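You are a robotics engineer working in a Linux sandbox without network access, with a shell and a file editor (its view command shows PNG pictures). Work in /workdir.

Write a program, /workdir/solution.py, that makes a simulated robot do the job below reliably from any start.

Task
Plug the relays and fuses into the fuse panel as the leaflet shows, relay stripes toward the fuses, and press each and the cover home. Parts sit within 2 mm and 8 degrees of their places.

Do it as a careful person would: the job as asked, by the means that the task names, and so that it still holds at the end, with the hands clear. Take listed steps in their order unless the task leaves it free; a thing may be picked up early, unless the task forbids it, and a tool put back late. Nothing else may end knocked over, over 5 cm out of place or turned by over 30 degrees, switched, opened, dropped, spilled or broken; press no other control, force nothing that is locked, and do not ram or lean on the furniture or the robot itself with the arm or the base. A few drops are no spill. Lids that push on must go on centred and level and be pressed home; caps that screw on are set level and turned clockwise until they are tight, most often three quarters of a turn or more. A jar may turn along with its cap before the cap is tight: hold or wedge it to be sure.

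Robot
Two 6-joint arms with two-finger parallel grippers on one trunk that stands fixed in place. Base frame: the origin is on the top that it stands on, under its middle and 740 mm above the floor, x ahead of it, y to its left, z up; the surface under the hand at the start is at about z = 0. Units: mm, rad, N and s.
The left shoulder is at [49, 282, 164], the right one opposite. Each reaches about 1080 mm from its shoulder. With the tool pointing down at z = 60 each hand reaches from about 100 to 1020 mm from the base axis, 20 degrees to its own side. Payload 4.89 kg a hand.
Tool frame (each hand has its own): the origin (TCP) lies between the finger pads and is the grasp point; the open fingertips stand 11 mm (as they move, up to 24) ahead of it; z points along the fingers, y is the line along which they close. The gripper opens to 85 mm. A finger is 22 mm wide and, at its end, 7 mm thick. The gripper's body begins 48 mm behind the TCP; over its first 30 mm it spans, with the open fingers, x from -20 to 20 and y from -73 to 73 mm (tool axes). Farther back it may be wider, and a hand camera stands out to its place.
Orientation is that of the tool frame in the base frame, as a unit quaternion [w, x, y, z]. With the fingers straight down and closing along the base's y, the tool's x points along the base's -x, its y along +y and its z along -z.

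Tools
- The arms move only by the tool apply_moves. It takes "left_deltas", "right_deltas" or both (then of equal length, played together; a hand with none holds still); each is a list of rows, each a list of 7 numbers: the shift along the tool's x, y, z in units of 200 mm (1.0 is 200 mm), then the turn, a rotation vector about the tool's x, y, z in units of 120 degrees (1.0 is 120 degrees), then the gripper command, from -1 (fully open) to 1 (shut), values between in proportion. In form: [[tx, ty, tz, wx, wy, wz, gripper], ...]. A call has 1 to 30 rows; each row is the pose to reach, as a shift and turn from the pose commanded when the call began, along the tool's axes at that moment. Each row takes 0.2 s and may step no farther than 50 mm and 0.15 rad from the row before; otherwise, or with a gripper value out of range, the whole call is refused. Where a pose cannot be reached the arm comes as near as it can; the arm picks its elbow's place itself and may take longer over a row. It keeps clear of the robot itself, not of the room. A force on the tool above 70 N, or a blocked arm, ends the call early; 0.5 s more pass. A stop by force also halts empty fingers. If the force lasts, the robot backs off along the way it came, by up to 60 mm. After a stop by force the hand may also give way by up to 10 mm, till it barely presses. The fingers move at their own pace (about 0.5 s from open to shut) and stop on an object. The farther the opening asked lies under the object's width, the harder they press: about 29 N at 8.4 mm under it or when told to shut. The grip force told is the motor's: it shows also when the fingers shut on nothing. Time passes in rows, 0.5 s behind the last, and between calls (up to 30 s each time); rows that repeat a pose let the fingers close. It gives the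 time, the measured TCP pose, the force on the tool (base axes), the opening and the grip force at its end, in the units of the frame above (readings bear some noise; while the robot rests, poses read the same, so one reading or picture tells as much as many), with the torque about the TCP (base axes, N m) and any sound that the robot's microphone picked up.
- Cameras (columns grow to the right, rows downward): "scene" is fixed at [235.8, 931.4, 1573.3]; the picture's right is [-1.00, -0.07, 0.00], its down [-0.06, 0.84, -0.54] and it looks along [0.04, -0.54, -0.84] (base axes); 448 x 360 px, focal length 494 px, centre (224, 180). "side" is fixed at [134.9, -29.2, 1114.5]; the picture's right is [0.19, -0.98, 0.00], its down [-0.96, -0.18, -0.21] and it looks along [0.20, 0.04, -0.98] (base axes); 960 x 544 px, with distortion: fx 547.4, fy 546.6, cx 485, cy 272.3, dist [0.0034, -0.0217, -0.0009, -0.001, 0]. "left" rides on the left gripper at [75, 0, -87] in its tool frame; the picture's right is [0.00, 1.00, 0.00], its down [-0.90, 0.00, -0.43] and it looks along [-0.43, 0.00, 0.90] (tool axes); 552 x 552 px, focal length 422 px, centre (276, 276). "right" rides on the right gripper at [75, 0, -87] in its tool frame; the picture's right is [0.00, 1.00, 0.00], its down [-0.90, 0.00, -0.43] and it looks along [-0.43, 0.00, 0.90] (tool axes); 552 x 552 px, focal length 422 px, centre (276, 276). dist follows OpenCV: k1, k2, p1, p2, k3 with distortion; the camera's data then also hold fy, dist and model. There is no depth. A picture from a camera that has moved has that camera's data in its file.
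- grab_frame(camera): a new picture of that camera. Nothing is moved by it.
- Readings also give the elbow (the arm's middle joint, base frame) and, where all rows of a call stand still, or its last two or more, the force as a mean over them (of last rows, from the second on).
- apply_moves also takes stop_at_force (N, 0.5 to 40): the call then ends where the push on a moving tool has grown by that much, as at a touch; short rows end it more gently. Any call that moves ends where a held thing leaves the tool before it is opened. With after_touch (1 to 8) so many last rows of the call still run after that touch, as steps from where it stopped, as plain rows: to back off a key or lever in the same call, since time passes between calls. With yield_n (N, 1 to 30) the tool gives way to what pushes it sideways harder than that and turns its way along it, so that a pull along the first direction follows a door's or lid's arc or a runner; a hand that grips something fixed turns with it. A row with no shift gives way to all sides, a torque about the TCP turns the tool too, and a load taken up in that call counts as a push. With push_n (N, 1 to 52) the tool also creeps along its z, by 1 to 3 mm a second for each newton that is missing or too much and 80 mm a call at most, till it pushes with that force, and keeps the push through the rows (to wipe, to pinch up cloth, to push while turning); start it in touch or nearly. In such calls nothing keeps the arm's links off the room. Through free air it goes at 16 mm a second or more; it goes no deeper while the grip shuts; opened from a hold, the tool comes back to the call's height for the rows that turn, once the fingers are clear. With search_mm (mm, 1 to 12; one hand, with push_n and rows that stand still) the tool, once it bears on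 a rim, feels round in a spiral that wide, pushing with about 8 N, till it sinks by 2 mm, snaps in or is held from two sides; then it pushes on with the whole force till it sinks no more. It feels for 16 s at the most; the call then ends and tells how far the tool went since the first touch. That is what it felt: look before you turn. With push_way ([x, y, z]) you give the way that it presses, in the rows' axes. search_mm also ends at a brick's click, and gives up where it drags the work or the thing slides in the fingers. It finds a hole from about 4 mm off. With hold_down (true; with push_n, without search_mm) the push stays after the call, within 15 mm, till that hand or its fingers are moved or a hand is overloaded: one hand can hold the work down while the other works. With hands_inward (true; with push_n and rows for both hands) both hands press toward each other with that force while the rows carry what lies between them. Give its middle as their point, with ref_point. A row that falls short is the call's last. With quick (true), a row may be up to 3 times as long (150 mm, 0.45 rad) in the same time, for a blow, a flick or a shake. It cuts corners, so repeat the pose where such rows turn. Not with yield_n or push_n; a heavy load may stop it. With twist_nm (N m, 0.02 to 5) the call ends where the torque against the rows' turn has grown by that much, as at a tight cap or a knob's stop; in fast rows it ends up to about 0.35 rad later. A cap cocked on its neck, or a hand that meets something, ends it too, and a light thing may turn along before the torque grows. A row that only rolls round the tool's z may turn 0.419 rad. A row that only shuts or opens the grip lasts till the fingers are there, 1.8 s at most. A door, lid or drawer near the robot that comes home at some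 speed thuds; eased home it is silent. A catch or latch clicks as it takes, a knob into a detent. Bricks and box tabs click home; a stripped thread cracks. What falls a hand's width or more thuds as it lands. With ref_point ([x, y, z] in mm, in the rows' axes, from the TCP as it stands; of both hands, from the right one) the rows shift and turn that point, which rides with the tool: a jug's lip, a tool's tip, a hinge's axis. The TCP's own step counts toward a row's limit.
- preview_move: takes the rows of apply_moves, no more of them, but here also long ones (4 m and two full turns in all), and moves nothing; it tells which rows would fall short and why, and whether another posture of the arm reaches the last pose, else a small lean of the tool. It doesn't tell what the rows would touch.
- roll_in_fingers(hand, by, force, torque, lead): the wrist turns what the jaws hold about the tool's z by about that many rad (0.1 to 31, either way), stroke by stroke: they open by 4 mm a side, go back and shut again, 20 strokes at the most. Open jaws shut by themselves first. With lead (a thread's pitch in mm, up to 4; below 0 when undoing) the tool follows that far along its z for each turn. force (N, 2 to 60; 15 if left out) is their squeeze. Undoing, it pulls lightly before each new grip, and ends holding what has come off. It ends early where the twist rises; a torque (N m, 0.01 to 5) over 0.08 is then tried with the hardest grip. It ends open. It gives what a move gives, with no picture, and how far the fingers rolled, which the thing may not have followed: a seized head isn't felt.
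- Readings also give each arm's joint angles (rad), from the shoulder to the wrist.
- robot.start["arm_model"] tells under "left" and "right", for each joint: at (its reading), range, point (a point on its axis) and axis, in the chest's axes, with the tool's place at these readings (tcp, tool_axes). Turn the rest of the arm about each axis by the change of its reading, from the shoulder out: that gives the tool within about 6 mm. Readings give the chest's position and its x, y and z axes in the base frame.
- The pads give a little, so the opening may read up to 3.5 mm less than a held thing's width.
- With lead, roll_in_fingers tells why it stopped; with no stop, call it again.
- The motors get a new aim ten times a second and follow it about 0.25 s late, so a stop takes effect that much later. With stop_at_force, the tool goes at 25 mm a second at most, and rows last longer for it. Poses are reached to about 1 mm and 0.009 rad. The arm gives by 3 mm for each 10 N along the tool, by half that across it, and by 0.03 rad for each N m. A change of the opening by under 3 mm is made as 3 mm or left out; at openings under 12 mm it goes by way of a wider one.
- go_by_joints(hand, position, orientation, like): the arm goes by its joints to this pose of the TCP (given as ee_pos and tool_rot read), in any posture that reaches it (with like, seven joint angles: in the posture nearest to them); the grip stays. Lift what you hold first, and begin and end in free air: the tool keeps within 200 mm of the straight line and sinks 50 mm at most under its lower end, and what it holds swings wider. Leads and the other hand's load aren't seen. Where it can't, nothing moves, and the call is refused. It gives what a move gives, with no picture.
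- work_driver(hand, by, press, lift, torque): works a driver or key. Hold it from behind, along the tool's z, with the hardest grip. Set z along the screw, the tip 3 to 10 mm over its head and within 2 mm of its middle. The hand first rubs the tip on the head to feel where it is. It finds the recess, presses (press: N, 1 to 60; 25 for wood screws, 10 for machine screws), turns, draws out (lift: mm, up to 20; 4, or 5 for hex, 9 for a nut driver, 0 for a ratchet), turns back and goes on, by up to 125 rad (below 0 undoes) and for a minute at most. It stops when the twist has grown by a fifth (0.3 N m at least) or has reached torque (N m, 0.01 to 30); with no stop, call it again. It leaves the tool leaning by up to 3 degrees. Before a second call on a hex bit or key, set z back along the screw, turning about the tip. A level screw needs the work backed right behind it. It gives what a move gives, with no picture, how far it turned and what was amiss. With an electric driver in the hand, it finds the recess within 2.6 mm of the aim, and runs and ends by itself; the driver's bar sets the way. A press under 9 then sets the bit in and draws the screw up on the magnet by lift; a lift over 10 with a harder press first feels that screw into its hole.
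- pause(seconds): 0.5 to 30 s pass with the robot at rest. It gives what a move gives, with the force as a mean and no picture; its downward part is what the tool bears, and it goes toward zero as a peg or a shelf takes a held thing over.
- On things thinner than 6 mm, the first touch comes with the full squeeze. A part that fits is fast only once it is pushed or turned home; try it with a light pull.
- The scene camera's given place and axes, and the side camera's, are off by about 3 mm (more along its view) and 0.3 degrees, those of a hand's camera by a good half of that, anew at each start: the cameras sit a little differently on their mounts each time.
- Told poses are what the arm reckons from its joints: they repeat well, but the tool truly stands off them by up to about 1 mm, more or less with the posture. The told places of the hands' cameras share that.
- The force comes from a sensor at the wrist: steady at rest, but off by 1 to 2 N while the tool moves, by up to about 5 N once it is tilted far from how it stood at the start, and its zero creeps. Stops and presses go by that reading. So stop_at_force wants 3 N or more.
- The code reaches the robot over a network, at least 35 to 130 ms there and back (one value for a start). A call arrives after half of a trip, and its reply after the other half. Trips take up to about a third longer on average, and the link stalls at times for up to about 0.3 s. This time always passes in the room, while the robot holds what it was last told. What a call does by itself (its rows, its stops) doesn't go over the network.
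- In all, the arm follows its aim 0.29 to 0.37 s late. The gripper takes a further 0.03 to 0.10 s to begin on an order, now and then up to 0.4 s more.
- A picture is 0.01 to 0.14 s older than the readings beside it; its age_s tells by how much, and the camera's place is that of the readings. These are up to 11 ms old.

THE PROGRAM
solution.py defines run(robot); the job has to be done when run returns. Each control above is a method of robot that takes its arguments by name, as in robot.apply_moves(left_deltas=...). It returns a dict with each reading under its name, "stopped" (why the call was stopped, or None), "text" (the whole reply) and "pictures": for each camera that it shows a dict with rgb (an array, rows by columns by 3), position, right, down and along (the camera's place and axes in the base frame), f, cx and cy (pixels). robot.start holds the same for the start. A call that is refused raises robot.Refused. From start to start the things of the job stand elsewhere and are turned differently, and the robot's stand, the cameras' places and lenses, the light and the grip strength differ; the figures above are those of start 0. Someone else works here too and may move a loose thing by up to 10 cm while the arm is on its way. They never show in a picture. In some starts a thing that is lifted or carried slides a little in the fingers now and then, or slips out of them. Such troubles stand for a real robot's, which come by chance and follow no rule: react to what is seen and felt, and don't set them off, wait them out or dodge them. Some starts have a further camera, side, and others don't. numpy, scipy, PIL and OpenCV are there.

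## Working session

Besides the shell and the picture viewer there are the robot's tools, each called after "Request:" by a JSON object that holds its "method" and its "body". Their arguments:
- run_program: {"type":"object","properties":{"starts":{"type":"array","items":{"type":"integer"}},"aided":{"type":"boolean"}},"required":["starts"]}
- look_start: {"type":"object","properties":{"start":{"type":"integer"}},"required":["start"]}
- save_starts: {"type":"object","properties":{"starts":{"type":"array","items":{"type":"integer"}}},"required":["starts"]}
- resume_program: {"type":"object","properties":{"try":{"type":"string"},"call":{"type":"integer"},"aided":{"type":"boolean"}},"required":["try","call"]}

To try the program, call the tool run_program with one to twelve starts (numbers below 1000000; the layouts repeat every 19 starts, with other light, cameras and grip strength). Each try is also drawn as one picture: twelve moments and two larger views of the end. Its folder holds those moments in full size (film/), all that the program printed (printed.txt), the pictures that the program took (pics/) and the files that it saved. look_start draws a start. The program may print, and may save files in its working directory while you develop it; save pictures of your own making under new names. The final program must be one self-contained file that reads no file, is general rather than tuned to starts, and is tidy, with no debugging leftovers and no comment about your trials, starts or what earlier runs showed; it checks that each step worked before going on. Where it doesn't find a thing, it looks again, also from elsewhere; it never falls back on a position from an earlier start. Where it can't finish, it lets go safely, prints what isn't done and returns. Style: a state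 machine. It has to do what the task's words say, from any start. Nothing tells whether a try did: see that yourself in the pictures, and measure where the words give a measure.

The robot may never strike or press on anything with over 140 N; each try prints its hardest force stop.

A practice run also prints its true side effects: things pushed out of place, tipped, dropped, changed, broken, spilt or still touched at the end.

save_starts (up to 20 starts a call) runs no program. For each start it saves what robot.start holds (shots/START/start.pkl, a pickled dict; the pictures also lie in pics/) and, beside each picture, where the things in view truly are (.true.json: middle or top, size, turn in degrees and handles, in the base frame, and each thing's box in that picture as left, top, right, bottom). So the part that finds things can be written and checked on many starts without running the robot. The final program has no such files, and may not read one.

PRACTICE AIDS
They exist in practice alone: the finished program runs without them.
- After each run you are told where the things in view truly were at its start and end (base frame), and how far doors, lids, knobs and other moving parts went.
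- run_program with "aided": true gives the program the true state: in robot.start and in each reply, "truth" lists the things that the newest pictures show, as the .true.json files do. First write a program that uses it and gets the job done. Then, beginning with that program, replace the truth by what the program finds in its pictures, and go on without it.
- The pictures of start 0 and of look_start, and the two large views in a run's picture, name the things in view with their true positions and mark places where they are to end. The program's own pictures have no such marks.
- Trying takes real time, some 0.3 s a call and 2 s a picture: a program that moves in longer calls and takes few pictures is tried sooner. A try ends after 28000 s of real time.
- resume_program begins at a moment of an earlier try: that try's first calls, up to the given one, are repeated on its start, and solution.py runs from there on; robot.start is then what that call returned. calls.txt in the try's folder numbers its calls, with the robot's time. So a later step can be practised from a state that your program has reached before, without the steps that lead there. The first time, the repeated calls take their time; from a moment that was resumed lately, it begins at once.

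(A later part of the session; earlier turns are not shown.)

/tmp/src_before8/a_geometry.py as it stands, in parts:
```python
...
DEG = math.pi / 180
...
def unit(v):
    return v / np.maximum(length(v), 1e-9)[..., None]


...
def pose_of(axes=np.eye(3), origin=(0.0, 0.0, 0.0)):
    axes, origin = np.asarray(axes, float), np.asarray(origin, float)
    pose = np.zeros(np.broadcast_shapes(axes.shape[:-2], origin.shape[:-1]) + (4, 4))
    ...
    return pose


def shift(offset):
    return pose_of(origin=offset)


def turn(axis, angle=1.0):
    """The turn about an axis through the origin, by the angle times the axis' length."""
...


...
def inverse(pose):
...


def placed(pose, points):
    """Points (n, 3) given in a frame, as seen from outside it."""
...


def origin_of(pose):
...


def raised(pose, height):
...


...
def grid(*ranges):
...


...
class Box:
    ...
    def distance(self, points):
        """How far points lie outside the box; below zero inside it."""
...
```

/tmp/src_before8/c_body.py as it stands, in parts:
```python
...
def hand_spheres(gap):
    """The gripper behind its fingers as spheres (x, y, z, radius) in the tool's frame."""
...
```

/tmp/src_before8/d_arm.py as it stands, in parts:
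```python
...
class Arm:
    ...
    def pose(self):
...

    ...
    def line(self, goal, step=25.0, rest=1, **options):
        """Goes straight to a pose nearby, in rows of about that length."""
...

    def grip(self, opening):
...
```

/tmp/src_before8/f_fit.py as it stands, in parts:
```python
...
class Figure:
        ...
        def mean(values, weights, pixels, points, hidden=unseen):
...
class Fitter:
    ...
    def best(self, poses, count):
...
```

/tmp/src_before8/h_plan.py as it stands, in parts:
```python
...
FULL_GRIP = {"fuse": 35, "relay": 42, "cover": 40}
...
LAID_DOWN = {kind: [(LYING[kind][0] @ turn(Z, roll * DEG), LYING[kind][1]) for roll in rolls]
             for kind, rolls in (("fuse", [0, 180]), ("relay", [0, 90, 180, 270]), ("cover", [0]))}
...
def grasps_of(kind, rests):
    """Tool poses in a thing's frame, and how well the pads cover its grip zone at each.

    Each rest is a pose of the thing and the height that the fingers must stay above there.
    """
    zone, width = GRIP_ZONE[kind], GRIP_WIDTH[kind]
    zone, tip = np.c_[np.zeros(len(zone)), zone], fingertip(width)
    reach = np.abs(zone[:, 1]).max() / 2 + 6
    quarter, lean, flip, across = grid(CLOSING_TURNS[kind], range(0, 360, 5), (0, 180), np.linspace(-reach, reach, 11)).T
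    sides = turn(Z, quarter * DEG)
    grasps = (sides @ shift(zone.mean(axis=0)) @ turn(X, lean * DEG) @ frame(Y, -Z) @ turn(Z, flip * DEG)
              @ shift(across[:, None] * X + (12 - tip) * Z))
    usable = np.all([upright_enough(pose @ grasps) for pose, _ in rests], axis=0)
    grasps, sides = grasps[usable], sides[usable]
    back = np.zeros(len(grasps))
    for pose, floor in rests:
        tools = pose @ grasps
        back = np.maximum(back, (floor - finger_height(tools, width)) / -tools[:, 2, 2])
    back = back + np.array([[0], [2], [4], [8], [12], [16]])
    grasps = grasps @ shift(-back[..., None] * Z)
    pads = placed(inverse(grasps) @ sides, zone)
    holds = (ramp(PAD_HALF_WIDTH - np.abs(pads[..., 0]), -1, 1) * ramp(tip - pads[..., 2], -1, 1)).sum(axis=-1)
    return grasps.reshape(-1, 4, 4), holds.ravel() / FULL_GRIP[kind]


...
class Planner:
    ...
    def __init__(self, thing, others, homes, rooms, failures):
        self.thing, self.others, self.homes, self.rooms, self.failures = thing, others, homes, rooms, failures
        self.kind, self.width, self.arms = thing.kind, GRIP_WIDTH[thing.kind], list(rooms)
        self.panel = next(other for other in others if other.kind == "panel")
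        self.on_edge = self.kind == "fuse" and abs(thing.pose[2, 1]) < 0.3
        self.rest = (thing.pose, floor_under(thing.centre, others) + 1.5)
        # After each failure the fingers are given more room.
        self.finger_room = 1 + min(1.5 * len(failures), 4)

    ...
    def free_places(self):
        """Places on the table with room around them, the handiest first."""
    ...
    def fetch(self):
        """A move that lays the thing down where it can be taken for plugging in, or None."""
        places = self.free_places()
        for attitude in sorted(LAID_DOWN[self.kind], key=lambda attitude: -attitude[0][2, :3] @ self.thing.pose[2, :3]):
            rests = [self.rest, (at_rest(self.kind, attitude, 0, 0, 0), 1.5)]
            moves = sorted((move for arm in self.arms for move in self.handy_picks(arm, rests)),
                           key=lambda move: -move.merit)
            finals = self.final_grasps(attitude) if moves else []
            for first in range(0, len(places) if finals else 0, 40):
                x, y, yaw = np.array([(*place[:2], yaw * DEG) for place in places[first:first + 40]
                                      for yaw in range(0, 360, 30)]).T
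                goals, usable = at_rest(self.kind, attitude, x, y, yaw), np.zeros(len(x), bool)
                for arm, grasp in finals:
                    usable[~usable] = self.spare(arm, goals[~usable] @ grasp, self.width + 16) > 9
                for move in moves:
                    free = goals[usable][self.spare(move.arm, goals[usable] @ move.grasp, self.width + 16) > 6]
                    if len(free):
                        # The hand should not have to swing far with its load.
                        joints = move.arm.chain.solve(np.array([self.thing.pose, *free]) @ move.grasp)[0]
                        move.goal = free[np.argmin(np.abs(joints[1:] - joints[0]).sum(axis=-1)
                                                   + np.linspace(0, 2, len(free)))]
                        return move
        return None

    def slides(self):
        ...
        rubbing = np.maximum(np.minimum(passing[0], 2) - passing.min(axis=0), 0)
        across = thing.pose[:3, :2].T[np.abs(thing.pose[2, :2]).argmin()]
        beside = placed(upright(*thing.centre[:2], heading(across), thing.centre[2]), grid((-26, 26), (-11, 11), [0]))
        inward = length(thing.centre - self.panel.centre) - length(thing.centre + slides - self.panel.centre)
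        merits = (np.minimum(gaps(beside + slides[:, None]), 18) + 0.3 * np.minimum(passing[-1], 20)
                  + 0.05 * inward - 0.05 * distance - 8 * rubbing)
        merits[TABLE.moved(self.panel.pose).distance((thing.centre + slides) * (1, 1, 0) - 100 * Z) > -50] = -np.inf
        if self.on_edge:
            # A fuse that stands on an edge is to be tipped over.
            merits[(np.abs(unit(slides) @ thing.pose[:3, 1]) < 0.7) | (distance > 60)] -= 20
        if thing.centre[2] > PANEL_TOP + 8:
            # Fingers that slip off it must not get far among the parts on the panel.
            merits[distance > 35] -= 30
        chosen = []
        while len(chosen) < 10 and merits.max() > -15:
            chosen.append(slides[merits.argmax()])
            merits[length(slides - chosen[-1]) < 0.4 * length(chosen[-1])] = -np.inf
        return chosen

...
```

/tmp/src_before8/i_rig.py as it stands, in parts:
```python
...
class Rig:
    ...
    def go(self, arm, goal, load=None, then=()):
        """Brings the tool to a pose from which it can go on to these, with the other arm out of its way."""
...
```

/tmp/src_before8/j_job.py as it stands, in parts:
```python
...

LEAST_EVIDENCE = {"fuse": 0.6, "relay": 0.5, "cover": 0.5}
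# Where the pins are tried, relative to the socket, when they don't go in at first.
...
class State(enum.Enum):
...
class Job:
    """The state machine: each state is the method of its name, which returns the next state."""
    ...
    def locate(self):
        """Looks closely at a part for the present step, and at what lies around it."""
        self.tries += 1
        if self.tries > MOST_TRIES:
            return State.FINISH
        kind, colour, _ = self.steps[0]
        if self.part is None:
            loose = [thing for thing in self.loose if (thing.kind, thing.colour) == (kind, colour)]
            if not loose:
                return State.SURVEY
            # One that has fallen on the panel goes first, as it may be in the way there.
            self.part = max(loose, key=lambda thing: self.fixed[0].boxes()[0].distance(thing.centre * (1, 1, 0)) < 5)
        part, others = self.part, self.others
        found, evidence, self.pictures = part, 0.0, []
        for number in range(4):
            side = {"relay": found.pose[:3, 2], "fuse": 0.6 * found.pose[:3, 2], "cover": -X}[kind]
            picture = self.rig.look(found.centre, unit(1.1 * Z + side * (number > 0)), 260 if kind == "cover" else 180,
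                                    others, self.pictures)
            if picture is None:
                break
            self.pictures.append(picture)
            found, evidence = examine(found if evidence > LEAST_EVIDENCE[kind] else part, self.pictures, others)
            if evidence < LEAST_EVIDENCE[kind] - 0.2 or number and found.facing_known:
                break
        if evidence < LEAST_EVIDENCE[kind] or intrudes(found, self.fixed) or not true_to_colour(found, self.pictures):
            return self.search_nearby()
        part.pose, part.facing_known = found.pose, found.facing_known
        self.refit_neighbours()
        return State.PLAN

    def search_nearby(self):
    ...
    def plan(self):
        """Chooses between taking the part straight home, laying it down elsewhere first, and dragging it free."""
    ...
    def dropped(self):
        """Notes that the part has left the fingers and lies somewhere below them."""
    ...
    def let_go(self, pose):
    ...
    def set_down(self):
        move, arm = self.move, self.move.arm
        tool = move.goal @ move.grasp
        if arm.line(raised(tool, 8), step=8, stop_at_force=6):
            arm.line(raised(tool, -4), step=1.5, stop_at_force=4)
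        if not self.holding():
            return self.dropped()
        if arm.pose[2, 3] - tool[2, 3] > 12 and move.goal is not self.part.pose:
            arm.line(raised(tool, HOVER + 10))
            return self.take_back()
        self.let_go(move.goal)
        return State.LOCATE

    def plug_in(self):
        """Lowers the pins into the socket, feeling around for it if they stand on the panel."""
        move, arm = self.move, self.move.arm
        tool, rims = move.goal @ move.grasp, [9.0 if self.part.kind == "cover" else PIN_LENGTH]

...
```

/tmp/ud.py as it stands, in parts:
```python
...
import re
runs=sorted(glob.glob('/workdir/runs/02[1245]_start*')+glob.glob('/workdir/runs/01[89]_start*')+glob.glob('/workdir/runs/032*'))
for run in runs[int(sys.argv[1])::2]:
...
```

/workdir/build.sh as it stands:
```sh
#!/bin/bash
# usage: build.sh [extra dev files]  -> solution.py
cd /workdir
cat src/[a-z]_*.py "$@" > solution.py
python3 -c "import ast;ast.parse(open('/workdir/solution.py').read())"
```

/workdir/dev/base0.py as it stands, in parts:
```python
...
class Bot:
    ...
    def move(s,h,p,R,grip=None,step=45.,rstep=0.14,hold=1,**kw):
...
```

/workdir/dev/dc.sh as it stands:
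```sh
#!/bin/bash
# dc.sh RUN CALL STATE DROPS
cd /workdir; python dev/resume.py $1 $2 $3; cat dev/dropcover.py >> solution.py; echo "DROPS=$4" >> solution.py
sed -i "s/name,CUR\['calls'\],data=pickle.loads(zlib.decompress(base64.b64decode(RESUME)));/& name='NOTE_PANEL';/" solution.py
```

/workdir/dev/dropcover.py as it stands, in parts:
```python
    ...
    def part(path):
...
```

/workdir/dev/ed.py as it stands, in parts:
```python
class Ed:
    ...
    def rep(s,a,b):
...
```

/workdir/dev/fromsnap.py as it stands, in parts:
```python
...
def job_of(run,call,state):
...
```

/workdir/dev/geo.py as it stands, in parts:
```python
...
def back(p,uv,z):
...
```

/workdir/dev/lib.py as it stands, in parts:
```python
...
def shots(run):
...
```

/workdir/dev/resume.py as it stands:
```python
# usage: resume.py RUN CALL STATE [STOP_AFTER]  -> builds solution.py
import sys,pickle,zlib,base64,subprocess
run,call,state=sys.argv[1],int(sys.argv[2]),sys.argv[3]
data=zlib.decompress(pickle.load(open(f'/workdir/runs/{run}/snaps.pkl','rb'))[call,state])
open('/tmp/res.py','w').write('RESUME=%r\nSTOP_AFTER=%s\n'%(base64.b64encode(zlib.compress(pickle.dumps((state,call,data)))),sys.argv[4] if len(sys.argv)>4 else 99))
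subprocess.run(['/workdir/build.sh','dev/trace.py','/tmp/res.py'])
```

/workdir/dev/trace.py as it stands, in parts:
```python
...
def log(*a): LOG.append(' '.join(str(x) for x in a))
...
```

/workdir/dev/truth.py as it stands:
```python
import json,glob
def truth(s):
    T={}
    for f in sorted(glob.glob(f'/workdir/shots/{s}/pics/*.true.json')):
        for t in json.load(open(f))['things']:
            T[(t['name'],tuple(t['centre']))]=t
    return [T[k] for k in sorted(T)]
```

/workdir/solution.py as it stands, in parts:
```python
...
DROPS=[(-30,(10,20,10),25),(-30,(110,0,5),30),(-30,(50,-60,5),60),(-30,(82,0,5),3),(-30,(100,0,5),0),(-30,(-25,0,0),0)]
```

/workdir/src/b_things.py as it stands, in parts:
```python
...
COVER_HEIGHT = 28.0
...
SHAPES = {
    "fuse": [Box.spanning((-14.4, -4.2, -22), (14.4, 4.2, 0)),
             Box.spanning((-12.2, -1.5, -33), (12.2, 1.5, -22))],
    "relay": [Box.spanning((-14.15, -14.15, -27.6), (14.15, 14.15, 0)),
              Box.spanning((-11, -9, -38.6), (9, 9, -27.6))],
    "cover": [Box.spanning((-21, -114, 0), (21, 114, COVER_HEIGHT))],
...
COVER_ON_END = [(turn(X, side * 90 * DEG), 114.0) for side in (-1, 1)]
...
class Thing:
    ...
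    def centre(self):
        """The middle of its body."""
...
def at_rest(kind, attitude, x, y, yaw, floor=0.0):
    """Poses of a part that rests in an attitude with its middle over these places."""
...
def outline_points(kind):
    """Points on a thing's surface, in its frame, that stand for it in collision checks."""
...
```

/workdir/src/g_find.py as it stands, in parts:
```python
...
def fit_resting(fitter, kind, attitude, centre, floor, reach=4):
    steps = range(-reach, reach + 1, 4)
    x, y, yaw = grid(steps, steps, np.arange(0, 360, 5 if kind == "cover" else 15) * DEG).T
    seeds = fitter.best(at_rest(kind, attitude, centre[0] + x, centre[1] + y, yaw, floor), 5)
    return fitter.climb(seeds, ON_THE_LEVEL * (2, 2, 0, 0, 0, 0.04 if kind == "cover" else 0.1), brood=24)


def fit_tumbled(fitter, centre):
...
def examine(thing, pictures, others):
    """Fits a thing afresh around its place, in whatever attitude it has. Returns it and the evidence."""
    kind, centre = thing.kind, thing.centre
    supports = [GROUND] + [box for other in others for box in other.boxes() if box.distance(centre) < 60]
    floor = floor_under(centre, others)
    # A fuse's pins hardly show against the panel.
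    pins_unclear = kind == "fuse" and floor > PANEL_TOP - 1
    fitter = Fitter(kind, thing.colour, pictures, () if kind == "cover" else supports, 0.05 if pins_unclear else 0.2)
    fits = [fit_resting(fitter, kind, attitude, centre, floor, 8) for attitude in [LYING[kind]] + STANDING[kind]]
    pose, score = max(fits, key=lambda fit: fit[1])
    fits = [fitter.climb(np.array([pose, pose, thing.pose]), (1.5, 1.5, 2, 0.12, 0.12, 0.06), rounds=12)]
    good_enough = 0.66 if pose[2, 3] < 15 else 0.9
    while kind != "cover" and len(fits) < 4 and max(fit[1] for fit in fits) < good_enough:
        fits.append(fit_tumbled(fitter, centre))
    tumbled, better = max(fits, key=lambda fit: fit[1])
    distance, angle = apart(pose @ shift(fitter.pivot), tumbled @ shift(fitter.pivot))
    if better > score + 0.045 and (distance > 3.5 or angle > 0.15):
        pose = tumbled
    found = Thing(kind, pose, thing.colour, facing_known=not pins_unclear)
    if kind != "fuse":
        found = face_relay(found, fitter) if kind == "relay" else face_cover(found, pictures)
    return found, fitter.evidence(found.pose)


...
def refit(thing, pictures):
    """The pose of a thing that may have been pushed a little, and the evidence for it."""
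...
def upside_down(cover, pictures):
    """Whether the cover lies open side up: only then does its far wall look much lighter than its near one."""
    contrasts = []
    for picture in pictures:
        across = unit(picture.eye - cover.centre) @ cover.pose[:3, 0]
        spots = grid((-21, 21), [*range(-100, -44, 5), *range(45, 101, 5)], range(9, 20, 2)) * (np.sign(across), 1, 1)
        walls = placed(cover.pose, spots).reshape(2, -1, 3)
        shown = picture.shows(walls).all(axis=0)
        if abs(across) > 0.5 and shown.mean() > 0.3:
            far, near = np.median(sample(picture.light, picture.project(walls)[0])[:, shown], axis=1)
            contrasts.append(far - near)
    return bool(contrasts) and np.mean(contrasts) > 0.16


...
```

```bash
cd /workdir; python3 - <<'EOF'
exec(open('dev/ed.py').read())
with Ed('src/h_plan.py') as e:
    e.rep('''    grasps = grasps @ shift(-back[..., None] * Z)
''','''    grasps = grasps @ shift(-back[..., None] * Z)
    hand = hand_spheres(width)
    clear = (SHAPES[kind][0].distance(placed(grasps, hand[:, :3])) > hand[:, 3]).all(axis=-1)
''')
    e.rep("holds.ravel() / FULL_GRIP[kind]","(clear * holds).ravel() / FULL_GRIP[kind]")
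    e.rep('''        self.on_edge = self.kind == "fuse" and abs(thing.pose[2, 1]) < 0.3
''','''        self.on_edge = {"fuse": abs(thing.pose[2, 1]) < 0.3, "relay": False, "cover": abs(thing.pose[2, 0]) > 0.8}[self.kind]
''')
    e.rep('''        places = self.free_places()
        for attitude in sorted(LAID_DOWN[self.kind], key=lambda attitude: -attitude[0][2, :3] @ self.thing.pose[2, :3]):
''','''        places = self.free_places()
        # A cover that lies open side up is turned over in two moves, by way of its end.
        attitudes = COVER_ON_END if self.kind == "cover" and self.thing.pose[2, 2] < -0.5 else LAID_DOWN[self.kind]
        for attitude in sorted(attitudes, key=lambda attitude: -attitude[0][2, :3] @ self.thing.pose[2, :3]):
''')
    e.rep('''            # A fuse that stands on an edge is to be tipped over.
            merits[(np.abs(unit(slides) @ thing.pose[:3, 1]) < 0.7) | (distance > 60)] -= 20
''','''            # What stands on an edge is to be tipped over.
            thinnest = thing.pose[:3, SHAPES[self.kind][0].half.argmin()]
            merits[(np.abs(unit(slides) @ thinnest) < 0.7) | (distance > 60)] -= 20
''')
with Ed('src/j_job.py') as e:
    e.rep('"cover": 0.5}','"cover": 0.43}')
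    e.rep('''            side = {"relay": found.pose[:3, 2], "fuse": 0.6 * found.pose[:3, 2], "cover": -X}[kind]
''','''            side = {"relay": found.pose[:3, 2], "fuse": 0.6 * found.pose[:3, 2],
                    "cover": -np.sign(found.pose[0, 0]) * found.pose[:3, 0]}[kind]
''')
    e.rep('''        part.pose, part.facing_known = found.pose, found.facing_known
''','''        part.pose, part.facing_known = found.pose, found.facing_known
        if kind == "cover" and self.surveys and upside_down(part, self.pictures):
            part.pose, part.facing_known = part.pose @ shift(COVER_HEIGHT * Z) @ turn(Y, math.pi), False
''')
    e.rep('''        self.let_go(move.goal)
        return State.LOCATE
''','''        self.let_go(move.goal)
        if self.part.kind == "cover" and abs(move.goal[2, 1]) > 0.9:
            # On its end the clear cover hardly shows, so it is taken again as it was set down.
            self.doubted = self.part.centre
            return State.PLAN
        return State.LOCATE
''')
EOF
grep -n "^LOCATE 13\|^SURVEY\|^SEEK" runs/032_start222/log.txt; sed -n 1,5p runs/032_start222/calls.txt; sed -n '967,971p' runs/032_start222/calls.txt
```

```text
2:LOCATE 13 ('cover', '') #880 t1756 r13
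13:SURVEY 13  #906 t1804 r35
15:SEEK_COVER 13  #950 t1860 r68
17:LOCATE 13 ('cover', '') #969 t1905 r85
28:SURVEY 13  #996 t1972 r111
30:SEEK_COVER 13  #1040 t2027 r140
32:LOCATE 13 ('cover', '') #1059 t2073 r156
37:SURVEY 13  #1074 t2103 r171
39:SEEK_COVER 13  #1118 t2158 r201
46:LOCATE 13 ('cover', '') #1145 t2242 r245
48:SURVEY 13  #1148 t2245 r247
50:SEEK_COVER 13  #1193 t2311 r275
52:LOCATE 13 ('cover', '') #1210 t2351 r289
57:SURVEY 13  #1225 t2380 r302
1 1.4 s apply_moves
2 2.7 s apply_moves
3 2.8 s preview_move
4 5.9 s apply_moves
5 5.9 s preview_move
967 1901.5 s apply_moves
968 1905.0 s apply_moves
969 1905.0 s grab_frame
970 1908.2 s preview_move
971 1913.7 s apply_moves
```

```bash
cd /workdir; cat dev/fromsnap.py; cat > /tmp/t.py <<'EOF'
exec(open('/workdir/dev/fromsnap.py').read())
for call in (980,):
    job=job_of('032_start222',call,'PLAN')
    p=job.part; p.pose=p.pose@shift(COVER_HEIGHT*Z)@turn(Y,math.pi); p.facing_known=False
    for k in range(3):
        t0=time.time(); st=job.plan(); m=job.move
        print(st,m and (m.arm.name,m.plugs_in,m.opening,'lean',np.arccos(-(p.pose@m.grasp)[2,2])/DEG,np.arccos(-(m.goal@m.grasp)[2,2])/DEG,origin_of(m.grasp),origin_of(m.goal),m.goal[2,:3],m.merit),time.time()-t0)
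        p.pose=m.goal
        if m.goal[2,2]>0.9: p.facing_known=True
EOF
OMP_NUM_THREADS=1 python /tmp/t.py
```

```text
exec(open('/workdir/dev/fake.py').read())
import io,zlib
def job_of(run,call,state):
    data=zlib.decompress(pickle.load(open(f'/workdir/runs/{run}/snaps.pkl','rb'))[call,state])
    st=start_of(0)
    u=pickle.Unpickler(io.BytesIO(data)); u.persistent_load=lambda k:{'spy':FakeRobot(st),'none':None,'reply':st}[k] if k[:4]!='cls:' else globals()[k[4:]]
    job=u.load(); job.pictures=[]; return job
State.APPROACH ('right', False, np.float64(58.0), 'lean', np.float64(24.99999999999999), np.float64(65.00000000000001), array([0.  , 4.95, 1.96]), array([517.  , 137.88, 114.  ]), array([ 0., -1.,  0.]), np.float64(0.8028469991851961)) 0.7798664569854736
State.APPROACH ('left', False, np.float64(58.0), 'lean', np.float64(29.99999999999999), np.float64(59.99999999999998), array([  0.  , -31.93,  21.89]), array([510., 120.,   0.]), array([0., 0., 1.]), np.float64(0.9174360279185585)) 2.4290952682495117
State.APPROACH ('left', True, np.float64(58.0), 'lean', np.float64(0.0), np.float64(2.9575586669421963e-06), array([ 0.  ,  0.  , 24.73]), array([340.73, 140.69,  26.  ]), array([0., 0., 1.]), np.float64(2.256346402380534)) 0.5811634063720703
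```

```bash
cd /workdir; python dev/resume.py 032_start222 969 LOCATE
```

```text
(no output)
```

Request:
{"method": "resume_program", "body": {"try": "032_start222", "call": 969, "aided": true}}

```text
start 222: the program ran to its end; ended at 3165 s after 629 calls; force stops 0; side effects: none; picture: runs/033_start222/film.png
truly, at the start (base frame, mm): black relay middle [241.0, 229.0, 14.0], turned -177.0 degrees; blue relay middle [428.0, 575.0, 14.0], turned 121.0 degrees; black relay middle [271.0, 366.0, 14.0], turned 36.0 degrees; white relay middle [471.0, 358.0, 29.0], turned 141.0 degrees; blue relay middle [259.0, 146.0, 14.0], turned -94.0 degrees; green fuse middle [215.0, -15.0, 4.0], turned 98.0 degrees; yellow fuse middle [483.0, -196.0, 4.0], turned 2.0 degrees; red fuse middle [212.0, 90.0, 4.0], turned 72.0 degrees; green fuse middle [314.0, -20.0, 4.0], turned -175.0 degrees; orange fuse middle [515.0, -21.0, 4.0], turned 138.0 degrees; blue fuse middle [477.0, -144.0, 4.0], turned -55.0 degrees; yellow fuse middle [456.0, 83.0, 4.0], turned 160.0 degrees; orange fuse middle [449.0, -264.0, 4.0], turned 51.0 degrees; fuse cover middle [528.0, 174.0, 14.0], turned -79.0 degrees; relay block middle [473.0, 421.0, 11.0], turned -118.0 degrees; fuse block middle [370.0, -135.0, 11.0], turned -90.0 degrees
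truly, at the end (base frame, mm): black relay middle [404.0, 140.0, 34.0], turned -89.0 degrees; blue relay middle [404.0, 188.0, 34.0], turned -90.0 degrees; black relay middle [404.0, 236.0, 34.0], turned -90.0 degrees; white relay middle [404.0, 92.0, 34.0], turned -89.0 degrees; blue relay middle [404.0, 44.0, 34.0], turned -90.0 degrees; green fuse middle [340.0, 234.0, 31.0], turned -90.0 degrees; yellow fuse middle [340.0, 72.0, 31.0], turned 90.0 degrees; red fuse middle [340.0, 180.0, 31.0], turned -90.0 degrees; green fuse middle [340.0, 153.0, 31.0], turned -90.0 degrees; orange fuse middle [340.0, 45.0, 31.0], turned -90.0 degrees; blue fuse middle [340.0, 99.0, 31.0], turned -90.0 degrees; yellow fuse middle [340.0, 207.0, 31.0], turned -90.0 degrees; orange fuse middle [340.0, 127.0, 31.0], turned -90.0 degrees; fuse cover middle [340.0, 140.0, 40.0], turned -90.0 degrees
All parts and the cover are pressed home.
lFlliFiFFFFFFFFFFFFFFFFFFFFSlFlFlFFlip  t3165 r637
```

```bash
cd /workdir; cut -c1-170 runs/033_start222/log.txt | grep -v preview | head -70; echo ...; cut -c1-170 runs/033_start222/log.txt | grep -v preview | tail -75
```

```text
LOCATE 13 ('cover', '') #969 t0 r47
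    examine pic 0 [222.3 166.3  14. ] z [ 0.  0. 10.] ev 0.56 False
    examine pic 1 [224.  173.7  14. ] z [ 0.  0. 10.] ev 0.49 False
    examine pic 2 [226.7 184.8  14. ] z [ 0.  0. 10.] ev 0.53 False
    examine pic 3 [229.1 193.3  14. ] z [ 0.  0. 10.] ev 0.60 True
PLAN 13  #987 t1951 r66
    move right fetch lean 25 open 58.0 merit 0.83 to [233.  107.9 114. ]
APPROACH 13  #987 t1951 r67
    refit pic 4 [-0.4 -1.4  0. ] 0.3deg ev 0.69
PICK 13  #993 t1965 r72
CARRY 13  #997 t1972 r74
SET_DOWN 13  #1000 t1981 r78
      #1002 r [233.7 109.1 119.5] F [-1.4 -1.1  2.8] gap 42.0 4 stop 
PLAN 13  #1004 t1989 r81
    move left fetch lean 30 open 58.0 merit 0.92 to [150.  90.   0.]
APPROACH 13  #1004 t1989 r83
    refit pic 5 [0.7 0.4 0. ] 0.1deg ev 0.60
PICK 13  #1011 t2007 r88
      #1013 l [244.2 126.7 179.2] F [ 0.  -0.6 -1.4] gap 58.4 6 stop 
LOCATE 13 ('cover', '') #1014 t2010 r89
    examine pic 6 [240.6 121.  114.9] z [ 5.  9. -0.] ev 0.54 False
    examine pic 7 [241.9 121.9 113.6] z [ 5.  9. -0.] ev 0.54 False
    examine pic 8 [242.2 123.  113.1] z [5. 9. 0.] ev 0.49 False
    examine pic 9 [242.5 122.2 113.3] z [ 5.  9. -0.] ev 0.46 False
PLAN 13  #1027 t2033 r101
    move left fetch lean 30 open 58.0 merit 0.88 to [180. 150.   0.]
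APPROACH 13  #1027 t2033 r104
    refit pic 10 [-2.1 -1.5  0. ] 0.5deg ev 0.63
PICK 13  #1032 t2047 r108
LOCATE 13 ('cover', '') #1037 t2055 r110
    examine pic 11 [242.2 122.5 113.1] z [ 5.  9. -0.] ev 0.55 False
    examine pic 12 [243.2 122.2 112.9] z [ 5.  9. -0.] ev 0.57 False
    examine pic 13 [243.5 122.5 112.7] z [5. 9. 0.] ev 0.49 True
PLAN 13  #1047 t2073 r118
    move left plug lean 60 open 58.0 merit 1.79 to [340.7 140.7  26. ]
APPROACH 13  #1047 t2073 r119
    refit pic 14 [-1.8 -0.6  0. ] 0.2deg ev 0.61
PICK 13  #1051 t2081 r121
CARRY 13  #1055 t2088 r124
PLUG_IN 13  #1058 t2097 r128
      #1060 l [340.6 146.8  59.1] F [0.  0.4 0.3] gap 42.0 8 stop off [-0.2 -0.3  7.6]
      #1063 l [341.4 143.7  60.4] F [ 0.8 -2.   0. ] gap 42.0 8 stop off [ 0.7 -3.3  8.9]
      #1066 l [340.4 147.3  58.8] F [ 0.6 -0.9  1.5] gap 42.0 8 stop off [-0.4 -0.1  7.4]
      #1067 l [340.3 147.4  58.7] F [ 0.5 -1.7  1.4] gap 42.0 8 stop off [-0.5 -0.   7.3]
      #1070 l [339.8 146.7  59.2] F [ 0.9 -0.1  2.2] gap 42.0 8 stop off [-0.9 -0.6  7.7]
      #1073 l [343.  146.6  58.7] F [ 0.4 -1.1 -0.3] gap 42.0 8 stop off [ 2.3 -0.8  7.3]
      #1074 l [343.1 146.6  58.8] F [ 0.7 -1.5 -0.5] gap 42.0 8 stop off [ 2.3 -0.8  7.3]
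      #1077 l [339.5 144.3  60.4] F [ 0.7 -0.8  0.7] gap 42.0 8 stop off [-1.2 -2.7  8.9]
      #1080 l [339.7 147.4  58.7] F [ 1.  -1.4  1.5] gap 42.0 8 stop off [-1.1 -0.   7.3]
      #1081 l [339.5 147.4  58.7] F [ 1.4 -1.3  1.2] gap 42.0 8 stop off [-1.2 -0.   7.3]
      #1084 l [341.8 144.9  60.3] F [ 0.3 -0.7  0.4] gap 42.0 8 stop off [ 1.  -2.2  8.8]
      #1087 l [342.7 147.7  59. ] F [ 0.6 -0.5  2.6] gap 42.0 8 stop off [1.9 0.3 7.5]
      #1090 l [340.1 143.5  60.1] F [ 0.6 -1.1 -0.1] gap 42.0 8 stop off [-0.6 -3.5  8.6]
      #1092 l [339.5 147.5  63.9] F [-0.2 -1.3 -0.8] gap 42.0 6 stop off [-1.2  0.5 12.4]
      #1093 l [340.4 147.1  59. ] F [ 0.1 -1.2  2.2] gap 42.0 8 stop off [-0.4 -0.3  7.6]
      #1096 l [337.7 146.4  58.9] F [ 0.3 -1.4  2.3] gap 42.0 8 stop off [-3.  -0.9  7.4]
      #1099 l [343.1 146.2  57.4] F [ 0.3 -1.6  0.5] gap 42.0 8 stop off [ 2.3 -1.2  6. ]
      #1100 l [343.2 146.3  57.3] F [ 0.4 -0.4  1.3] gap 42.0 8 stop off [ 2.4 -1.1  5.9]
      #1103 l [339.2 143.7  60.4] F [ 0.3 -0.4 -0.5] gap 42.0 8 stop off [-1.5 -3.3  8.9]
      #1106 l [340.  147.7  60.1] F [ 1.5 -5.3 -1.5] gap 42.0 8 stop off [-0.8  0.4  8.6]
      #1109 l [341.7 144.   60.1] F [-0.5 -1.4  1.6] gap 42.0 8 stop off [ 1.  -3.   8.6]
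      #1112 l [342.2 148.2  58.8] F [ 0.2 -4.3  0.6] gap 42.0 8 stop off [1.4 0.7 7.4]
      #1115 l [339.4 146.9  58.8] F [3.  0.5 0.5] gap 42.0 8 stop off [-1.3 -0.5  7.4]
      #1118 l [337.9 146.9  58.8] F [ 0.3 -0.9  2.1] gap 42.0 8 stop off [-2.9 -0.5  7.4]
      #1121 l [342.7 144.9  59.7] F [ 0.3 -0.7 -0.3] gap 42.0 8 stop off [ 2.  -2.1  8.2]
      #1124 l [343.  147.1  59.9] F [ 0.6 -1.6  0.1] gap 42.0 8 stop off [2.2 0.1 8.4]
      #1127 l [338.1 143.5  59.7] F [-0.2 -0.2  0.6] gap 42.0 8 stop off [-2.6 -3.6  8.2]
      #1130 l [338.  148.5  60.4] F [ 0. -1.  2.] gap 42.0 8 stop off [-2.8  0.8  9. ]
CARRY 13  #1131 t2203 r175
SET_DOWN 13  #1134 t2212 r179
...
CARRY 13  #1403 t2755 r432
SET_DOWN 13  #1406 t2766 r438
      #1408 l [247.6 130.6 123.6] F [ 0.  -1.4  0.2] gap 42.0 4 stop 
PLAN 13  #1410 t2774 r441
    move left fetch lean 40 open 58.0 merit 0.86 to [150. 120.   0.]
APPROACH 13  #1410 t2774 r444
PICK 13  #1414 t2780 r446
CARRY 13  #1418 t2787 r447
SET_DOWN 13  #1421 t2797 r452
      #1422 l [159.4 125.2  43. ] F [-0.6 -1.  -0.1] gap 42.0 6 stop 
CARRY 13  #1423 t2801 r454
      #1425 l [195.2 127.6 131.1] F [-1.2 -2.  -2. ] gap 0.0  stopped in row 18 (left hand): the held thing left the tool; the commanded pose is now the measured one 
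    go FAILED left [248.3 131.3 163.1] at [195.2 127.6 131.1]
SURVEY 13  #1426 t2806 r456
    stock 18 [('relay block', 473, 421), ('fuse block', 368, -136), ('cover', 193, -1)]
LOCATE 13 ('cover', '') #1471 t2875 r485
    examine pic 40 [185.1  -2.2  14. ] z [ 0.  0. 10.] ev 0.71 False
    examine pic 41 [182.8  -2.   14. ] z [ 0.  0. 10.] ev 0.63 True
PLAN 13  #1477 t2889 r491
    move right fetch lean 25 open 58.0 merit 0.83 to [247.   72.1 114. ]
APPROACH 13  #1477 t2889 r492
    refit pic 42 [ 3.3 -0.   0. ] 0.1deg ev 0.53
PICK 13  #1481 t2897 r496
CARRY 13  #1485 t2904 r498
    go FAILED right [246.2  70.7 160. ] at [189.5  -2.8  66. ]
CARRY 13  #1485 t2904 r510
SET_DOWN 13  #1487 t2918 r514
      #1489 r [189.5  -2.5  26.7] F [-0.3  1.3  0.4] gap 42.0 4 stop 
LOCATE 13 ('cover', '') #1491 t2926 r517
    examine pic 43 [184.6  -2.4  14. ] z [ 0.  0. 10.] ev 0.62 False
    examine pic 44 [184.3  -2.4  14. ] z [ 0.  0. 10.] ev 0.59 True
PLAN 13  #1498 t2937 r521
    move right fetch lean 25 open 58.0 merit 0.83 to [252.1   7.  114. ]
APPROACH 13  #1498 t2937 r523
    refit pic 45 [0.  0.6 0. ] 0.1deg ev 0.54
PICK 13  #1502 t2946 r525
CARRY 13  #1506 t2953 r528
    go FAILED right [250.    5.8 159.9] at [190.   -3.1  65.8]
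CARRY 13  #1506 t2953 r543
SET_DOWN 13  #1508 t2970 r548
      #1510 r [190.1  -2.8  26. ] F [-0.1  1.2 -0.8] gap 42.0 4 stop 
LOCATE 13 ('cover', '') #1512 t2977 r551
    examine pic 46 [186.   -3.1  14. ] z [ 0.  0. 10.] ev 0.61 False
    examine pic 47 [183.6  -2.8  14. ] z [ 0.  0. 10.] ev 0.60 True
PLAN 13  #1519 t2989 r556
    move left fetch lean 25 open 58.0 merit 0.83 to [217.   72.1 114. ]
APPROACH 13  #1519 t2989 r558
    refit pic 48 [ 1.6  1.8 -0. ] 0.2deg ev 0.54
PICK 13  #1526 t3006 r562
CARRY 13  #1530 t3013 r565
SET_DOWN 13  #1535 t3044 r591
      #1537 l [216.5  70.2 119.4] F [-0.4 -2.7  0.4] gap 42.0 4 stop 
PLAN 13  #1539 t3052 r594
    move right fetch lean 30 open 58.0 merit 0.92 to [210.  30.  -0.]
APPROACH 13  #1539 t3052 r596
    refit pic 49 [1.  1.7 0. ] 0.1deg ev 0.47
PICK 13  #1546 t3068 r601
CARRY 13  #1550 t3075 r603
SET_DOWN 13  #1553 t3084 r607
      #1555 r [226.3   1.9  30.4] F [-1.7  0.6  0. ] gap 42.0 4 stop 
LOCATE 13 ('cover', '') #1557 t3091 r610
    examine pic 50 [212.7  26.8  14. ] z [ 0.  0. 10.] ev 0.72 False
    examine pic 51 [211.8  28.5  14. ] z [ 0.  0. 10.] ev 0.69 True
PLAN 13  #1563 t3099 r614
    move right plug lean 0 open 58.0 merit 2.34 to [339.5 139.4  26. ]
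APPROACH 13  #1563 t3099 r615
PICK 13  #1568 t3109 r618
CARRY 13  #1572 t3116 r620
PLUG_IN 13  #1574 t3119 r621
      #1576 r [339.5 138.2  52.1] F [0.5 0.9 0.7] gap 42.0 8 stop off [ 0.  -1.1  1.2]
PRESS 13  #1578 t3127 r624
      #1582 r [339.6 138.5  76.9] F [-0.1  0.   1. ] gap 0.0 28 stop  heard: snap
      #1587 r [340.1  52.9  77. ] F [-0.6  0.5  1. ] gap 0.0 28 stop 
      #1592 r [338.6 222.6  76.6] F [-0.4 -0.2  0.9] gap 0.0 28 stop 
FINISH 14  #1593 t3153 r633
```

```bash
cd /workdir; cat > /tmp/t.py <<'EOF'
exec(open('/workdir/dev/lib.py').read())
S,pic=shots(sys.argv[1]); last=None
for i,s in enumerate(S):
    tr=[(t['centre'],t['yaw'],t['tilt']) for t in s['truth'] or [] if 'cover' in t['name']]
    if tr and tr!=last: print(i,s['state'],s['call'],tr, s['part'] and Thing(*s['part']).centre.round(), s['part'] and s['part'][1][:3,2].round(2)); last=tr
EOF
OMP_NUM_THREADS=1 python /tmp/t.py 033_start222; cut -c1-150 runs/033_start222/log.txt | grep -v preview | sed -n '70,150p' | grep -v "8 stop"; python dev/pics.py 330 4 033_start222:0,3,5,6,7,10,14,49
```

```text
0 LOCATE 975 [([229.0, 194.0, 14.0], -103.0, 180)] [213. 158.  14.] [0. 0. 1.]
5 APPROACH 1010 [([241.0, 122.0, 114.0], 60.0, 90)] [240. 120. 114.] [0.5  0.87 0.  ]
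11 LOCATE 1040 [([242.0, 122.0, 114.0], 46.0, 90)] [242. 122. 113.] [ 0.52  0.86 -0.  ]
15 APPROACH 1142 [([240.0, 116.0, 114.0], 60.0, 90)] [243. 122. 113.] [0.5  0.87 0.  ]
16 APPROACH 1229 [([240.0, 117.0, 114.0], 60.0, 90)] [243. 122. 113.] [0.5  0.87 0.  ]
17 APPROACH 1249 [([237.0, 112.0, 114.0], 60.0, 90)] [243. 122. 113.] [0.5  0.87 0.  ]
18 APPROACH 1269 [([236.0, 111.0, 114.0], 73.0, 90)] [243. 122. 113.] [0.5  0.87 0.  ]
19 APPROACH 1289 [([236.0, 111.0, 114.0], 89.0, 90)] [243. 122. 113.] [0.5  0.87 0.  ]
20 APPROACH 1309 [([235.0, 110.0, 114.0], 37.0, 90)] [243. 122. 113.] [0.5  0.87 0.  ]
21 APPROACH 1329 [([235.0, 109.0, 114.0], 59.0, 90)] [243. 122. 113.] [0.5  0.87 0.  ]
22 APPROACH 1351 [([234.0, 109.0, 114.0], 59.0, 90)] [243. 122. 113.] [0.5  0.87 0.  ]
23 APPROACH 1371 [([234.0, 108.0, 114.0], 59.0, 90)] [243. 122. 113.] [0.5  0.87 0.  ]
24 APPROACH 1393 [([234.0, 107.0, 114.0], 60.0, 90)] [243. 122. 113.] [0.5  0.87 0.  ]
25 APPROACH 1413 [([233.0, 107.0, 114.0], 73.0, 90)] [243. 122. 113.] [0.5  0.87 0.  ]
26 SURVEY 1429 [([185.0, -1.0, 14.0], -7.0, 180)] [195. 128.  14.] [0. 0. 1.]
49 APPROACH 1545 [([210.0, 59.0, 114.0], -120.0, 90)] [210.  60. 114.] [-0.5  -0.87  0.  ]
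50 LOCATE 1560 [([211.0, 30.0, 14.0], -60.0, 0)] [210.  30.  14.] [0. 0. 1.]
SET_DOWN 13  #1134 t2212 r179
      #1136 l [249.  132.3 120.9] F [ 0.  -2.2  0. ] gap 42.0 4 stop 
PLAN 13  #1138 t2219 r182
    move left plug lean 60 open 58.0 merit 1.79 to [340.7 140.7  26. ]
APPROACH 13  #1138 t2219 r182
PICK 13  #1143 t2232 r186
CARRY 13  #1147 t2239 r188
PLUG_IN 13  #1150 t2249 r193
CARRY 13  #1219 t2346 r240
SET_DOWN 13  #1222 t2357 r245
      #1224 l [248.8 132.4 119.1] F [ 0.1 -1.9  0. ] gap 42.0 4 stop 
PLAN 13  #1226 t2365 r248
    move left fetch lean 40 open 58.0 merit 0.86 to [180. 150.   0.]
APPROACH 13  #1226 t2365 r251
PICK 13  #1230 t2372 r253
CARRY 13  #1234 t2379 r255
SET_DOWN 13  #1237 t2389 r260
      #1238 l [189.2 155.5  36.1] F [ 0.1 -1.1 -0.2] gap 42.0 6 stop 
CARRY 13  #1239 t2393 r262
SET_DOWN 13  #1242 t2403 r268
      #1244 l [248.2 130.8 124. ] F [-0.6 -2.2  0.1] gap 42.0 4 stop 
PLAN 13  #1246 t2410 r270
    move left fetch lean 40 open 58.0 merit 0.86 to [180. 120.   0.]
APPROACH 13  #1246 t2410 r274
PICK 13  #1250 t2417 r276
CARRY 13  #1254 t2423 r278
SET_DOWN 13  #1257 t2434 r283
      #1258 l [188.7 125.3  35.7] F [-0.7 -1.7 -0.4] gap 42.0 6 stop 
CARRY 13  #1259 t2438 r285
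SET_DOWN 13  #1262 t2448 r289
      #1264 l [248.  130.5 123.5] F [-0.5 -1.8 -0.1] gap 42.0 4 stop 
PLAN 13  #1266 t2455 r292
    move left fetch lean 40 open 58.0 merit 0.86 to [180. 180.   0.]
APPROACH 13  #1266 t2455 r294
PICK 13  #1270 t2461 r296
CARRY 13  #1274 t2468 r298
SET_DOWN 13  #1277 t2479 r303
      #1278 l [189.3 185.1  37.2] F [-0.8 -1.6 -0.5] gap 42.0 6 stop 
CARRY 13  #1279 t2483 r305
SET_DOWN 13  #1282 t2494 r310
      #1284 l [248.2 130.7 124. ] F [-0.4 -1.4 -0.3] gap 42.0 4 stop 
PLAN 13  #1286 t2501 r312
    move left fetch lean 40 open 58.0 merit 0.86 to [180.  90.   0.]
APPROACH 13  #1286 t2501 r315
PICK 13  #1290 t2508 r317
CARRY 13  #1294 t2515 r319
SET_DOWN 13  #1297 t2525 r325
      #1298 l [189.9  95.3  37.3] F [-0.3 -1.9 -0.2] gap 42.0 6 stop 
CARRY 13  #1299 t2529 r326
SET_DOWN 13  #1302 t2537 r331
      #1304 l [247.7 130.8 123.7] F [-0.4 -1.4  0.5] gap 42.0 4 stop 
PLAN 13  #1306 t2545 r334
    move left fetch lean 40 open 58.0 merit 0.86 to [180. 150.   0.]
APPROACH 13  #1306 t2545 r336
PICK 13  #1310 t2551 r338
CARRY 13  #1314 t2558 r340
SET_DOWN 13  #1317 t2567 r345
      #1318 l [190.9 150.   38.8] F [-0.3 -1.2 -0.6] gap 42.0 6 stop 
```

View /workdir/work/m.png

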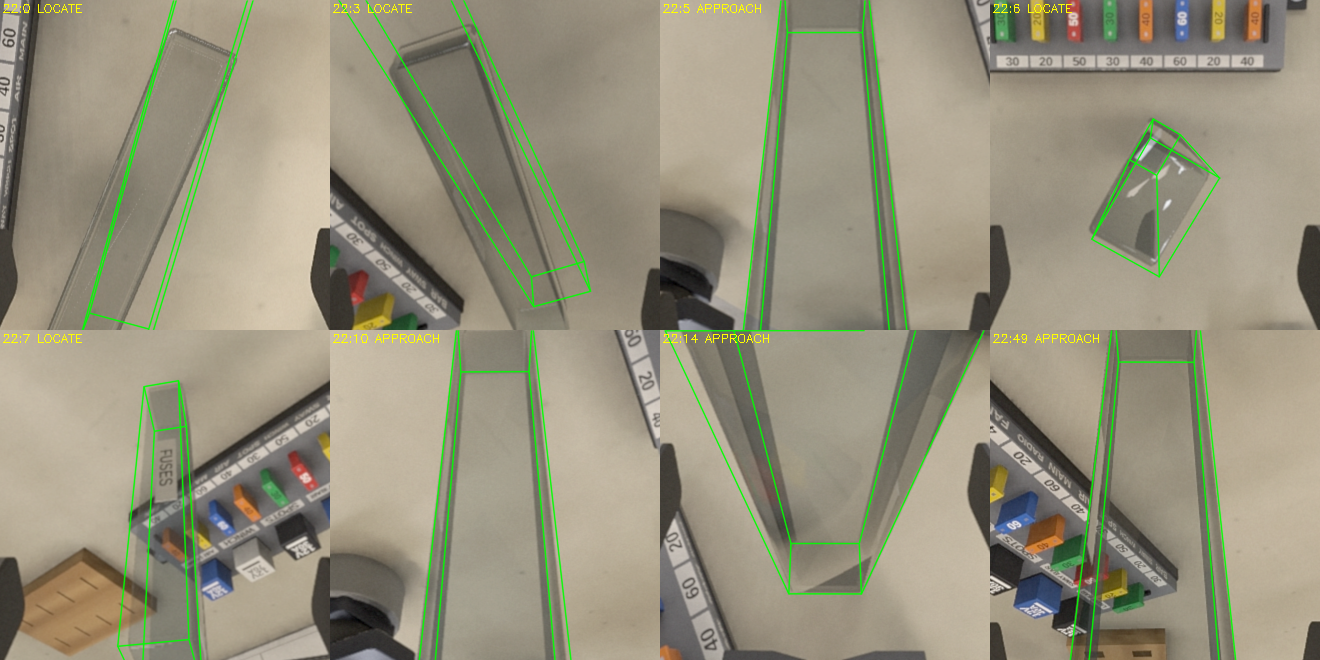

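```bash
cd /workdir; python3 - <<'EOF'
exec(open('dev/ed.py').read())
with Ed('src/g_find.py') as e:
    e.rep('''    seeds = fitter.best(at_rest(kind, attitude, centre[0] + x, centre[1] + y, yaw, floor), 5)
''','''    seeds = fitter.best(at_rest(kind, attitude, centre[0] + x, centre[1] + y, yaw, floor), 5)
    if kind == "cover":
        seeds = fitter.best(np.concatenate(seeds[:, None] @ shift(grid([0], range(-100, 101, 4), [0]))), 5)
''')
    e.rep('''    kind, centre = thing.kind, thing.centre
    supports''','''    kind, centre = thing.kind, thing.centre
    if kind == "cover" and abs(thing.pose[2, 1]) > 0.9:
        # It has been stood on its end; which of its sides is open is known only from that.
        pose, evidence = refit(thing, pictures)
        return Thing(kind, pose), evidence
    supports''')
    e.rep("    return bool(contrasts) and np.mean(contrasts) > 0.16","    return cover.pose[2, 2] > 0.9 and bool(contrasts) and np.mean(contrasts) > 0.16")
with Ed('src/j_job.py') as e:
    e.rep('''        if self.part.kind == "cover" and abs(move.goal[2, 1]) > 0.9:
            # On its end the clear cover hardly shows, so it is taken again as it was set down.
            self.doubted = self.part.centre
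            return State.PLAN
''','')
EOF
sed -i "s#glob.glob('/workdir/runs/032\*'))#glob.glob('/workdir/runs/03[23]*'))#" /tmp/ud.py
export OMP_NUM_THREADS=1; (python /tmp/ud.py 0 > /tmp/ud0.txt & python /tmp/ud.py 1 > /tmp/ud1.txt; wait); cat /tmp/ud0.txt /tmp/ud1.txt | cut -c1-115 | awk '{ if ($0 ~ /^03/ || $0 ~ /[ \[-]([3-9]|[1-9][0-9])\./) print }'; cat /tmp/ud0.txt /tmp/ud1.txt | wc -l
```

```text
025_start218 166 tilt 0 1: miss [1. 3. 0.] z10 ev 0.74 2: miss [1. 3. 0.] z10 ev 0.73  [0.0, 0.6]
032_start222 4 tilt 0 1: miss [-1.  1.  0.] z10 ev 0.68 2: miss [-1.  1.  0.] z10 ev 0.62  [0.1, -0.6]
032_start222 25 tilt 180 1: miss [-1. -0. -0.] z10 ev 0.69 2: miss [-0.  0. -0.] z10 ev 0.60 UD [-0.0, 0.6]
032_start222 46 tilt 180 1: miss [-1.  1. -2.] z10 ev 0.49 4: miss [0. 1. 0.] z10 ev 0.48 UD [-0.1, 0.6, 0.6, 0.2]
032_start222 69 tilt 180 1: miss [-28.  94.   0.] z10 ev 0.27  [-0.0]
032_start222 88 tilt 180 1: miss [-0. -1.  0.] z10 ev 0.47 4: miss [ 1.  1. -0.] z10 ev 0.48 UD [-0.1, 0.6, 0.6, 0.
018_start3 206 tilt 0 1: miss [-1.  5.  0.] z10 ev 0.72 2: miss [-0. -1. -0.] z10 ev 0.70  [-0.0, 0.6]
024_start211 154 tilt 0 1: miss [  1. -10.   0.] z10 ev 0.68 2: miss [-1. -1. -0.] z10 ev 0.65  [-0.0, 0.6]
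033_start222 0 tilt 180 1: miss [-1. -1.  0.] z10 ev 0.74 4: miss [0. 1. 0.] z10 ev 0.60 UD [-0.0, 0.6, 0.3, 0.2]
033_start222 6 tilt 90 1: miss [1. 0. 0.] z0 ev 0.59 4: miss [2. 0. 0.] z0 ev 0.47  [-0.1, 0.6, 0.3, 0.7]
033_start222 11 tilt 90 1: miss [ 1.  1. -1.] z-0 ev 0.58 3: miss [ 1.  1. -1.] z-0 ev 0.50  [0.1, -0.6, -0.3]
033_start222 40 tilt 180 1: miss [ 0. -1.  0.] z10 ev 0.71 2: miss [ 0. -1.  0.] z10 ev 0.64 UD [-0.0, 0.6]
033_start222 43 tilt 180 1: miss [ 6. -2. -0.] z10 ev 0.62 2: miss [-1. -1.  0.] z10 ev 0.59 UD [-0.1, 0.6]
033_start222 50 tilt 0 1: miss [ 2. -4. -0.] z10 ev 0.72 2: miss [ 1. -1. -0.] z10 ev 0.69  [-0.0, -0.6]
48
```

```bash
cd /workdir; cat > dev/dropcover.py <<'EOF'

# ---- experiment: let the cover go, rolled, over the table
def _carry(self):
    move,arm=self.move,self.move.arm
    if not DROPS or not move.plugs_in or self.part.kind!='cover': return _old_carry(self)
    place,roll,yaw=DROPS.pop(0); self.tries=self.surveys=0
    load = placed(inverse(move.grasp), outline_points(self.part.kind))
    for sign in (1,-1):
        goal=pose_of((turn(Z,yaw*DEG)@move.goal@turn(Y,sign*roll*DEG))[:3,:3],place)
        if self.rig.go(arm,goal@move.grasp,load): break
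    log('    drop at',origin_of(arm.pose@inverse(move.grasp)))
    arm.grip(85); arm.line(arm.aim@shift(-50*Z)); arm.line(raised(arm.aim,40)); arm.grip(0)
    return self.dropped()
_old_carry=Job.carry; Job.carry=_carry
MOST_SURVEYS=3
EOF
dev/dc.sh 025_start222 864 LOCATE "[((215,130,85),62,0),((215,130,85),62,10),((500,130,85),62,0)]"
```

```text
(no output)
```

Request:
{"method": "resume_program", "body": {"try": "025_start222", "call": 864, "aided": true}}

```text
start 222: the program ran to its end; ended at 3395 s after 796 calls; force stops 0; side effects: none; picture: runs/034_start222/film.png
truly, at the start (base frame, mm): black relay middle [241.0, 229.0, 14.0], turned -177.0 degrees; blue relay middle [428.0, 575.0, 14.0], turned 121.0 degrees; black relay middle [271.0, 366.0, 14.0], turned 36.0 degrees; white relay middle [471.0, 358.0, 29.0], turned 141.0 degrees; blue relay middle [259.0, 146.0, 14.0], turned -94.0 degrees; green fuse middle [215.0, -15.0, 4.0], turned 98.0 degrees; yellow fuse middle [483.0, -196.0, 4.0], turned 2.0 degrees; red fuse middle [212.0, 90.0, 4.0], turned 72.0 degrees; green fuse middle [314.0, -20.0, 4.0], turned -175.0 degrees; orange fuse middle [515.0, -21.0, 4.0], turned 138.0 degrees; blue fuse middle [477.0, -144.0, 4.0], turned -55.0 degrees; yellow fuse middle [456.0, 83.0, 4.0], turned 160.0 degrees; orange fuse middle [449.0, -264.0, 4.0], turned 51.0 degrees; fuse cover middle [528.0, 174.0, 14.0], turned -79.0 degrees; relay block middle [473.0, 421.0, 11.0], turned -118.0 degrees; fuse block middle [370.0, -135.0, 11.0], turned -90.0 degrees
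truly, at the end (base frame, mm): black relay middle [404.0, 140.0, 34.0], turned -89.0 degrees; blue relay middle [404.0, 188.0, 34.0], turned -90.0 degrees; black relay middle [404.0, 236.0, 34.0], turned -90.0 degrees; white relay middle [404.0, 92.0, 34.0], turned -89.0 degrees; blue relay middle [404.0, 44.0, 34.0], turned -90.0 degrees; green fuse middle [340.0, 234.0, 31.0], turned -90.0 degrees; yellow fuse middle [340.0, 72.0, 31.0], turned 90.0 degrees; red fuse middle [340.0, 180.0, 31.0], turned -90.0 degrees; green fuse middle [340.0, 153.0, 31.0], turned -90.0 degrees; orange fuse middle [340.0, 45.0, 31.0], turned -90.0 degrees; blue fuse middle [340.0, 99.0, 31.0], turned -90.0 degrees; yellow fuse middle [340.0, 207.0, 31.0], turned -90.0 degrees; orange fuse middle [340.0, 126.0, 31.0], turned -90.0 degrees; fuse cover middle [478.0, 143.0, 21.0], turned -86.0 degrees
Not done: cover
lSKlSKlSKlSKllDlDlDlDlDlDlDlDlDlDllDlDlDlDlDlDlDlDlDlDlDlDlDlDlDlDlDl t3395 r847
```

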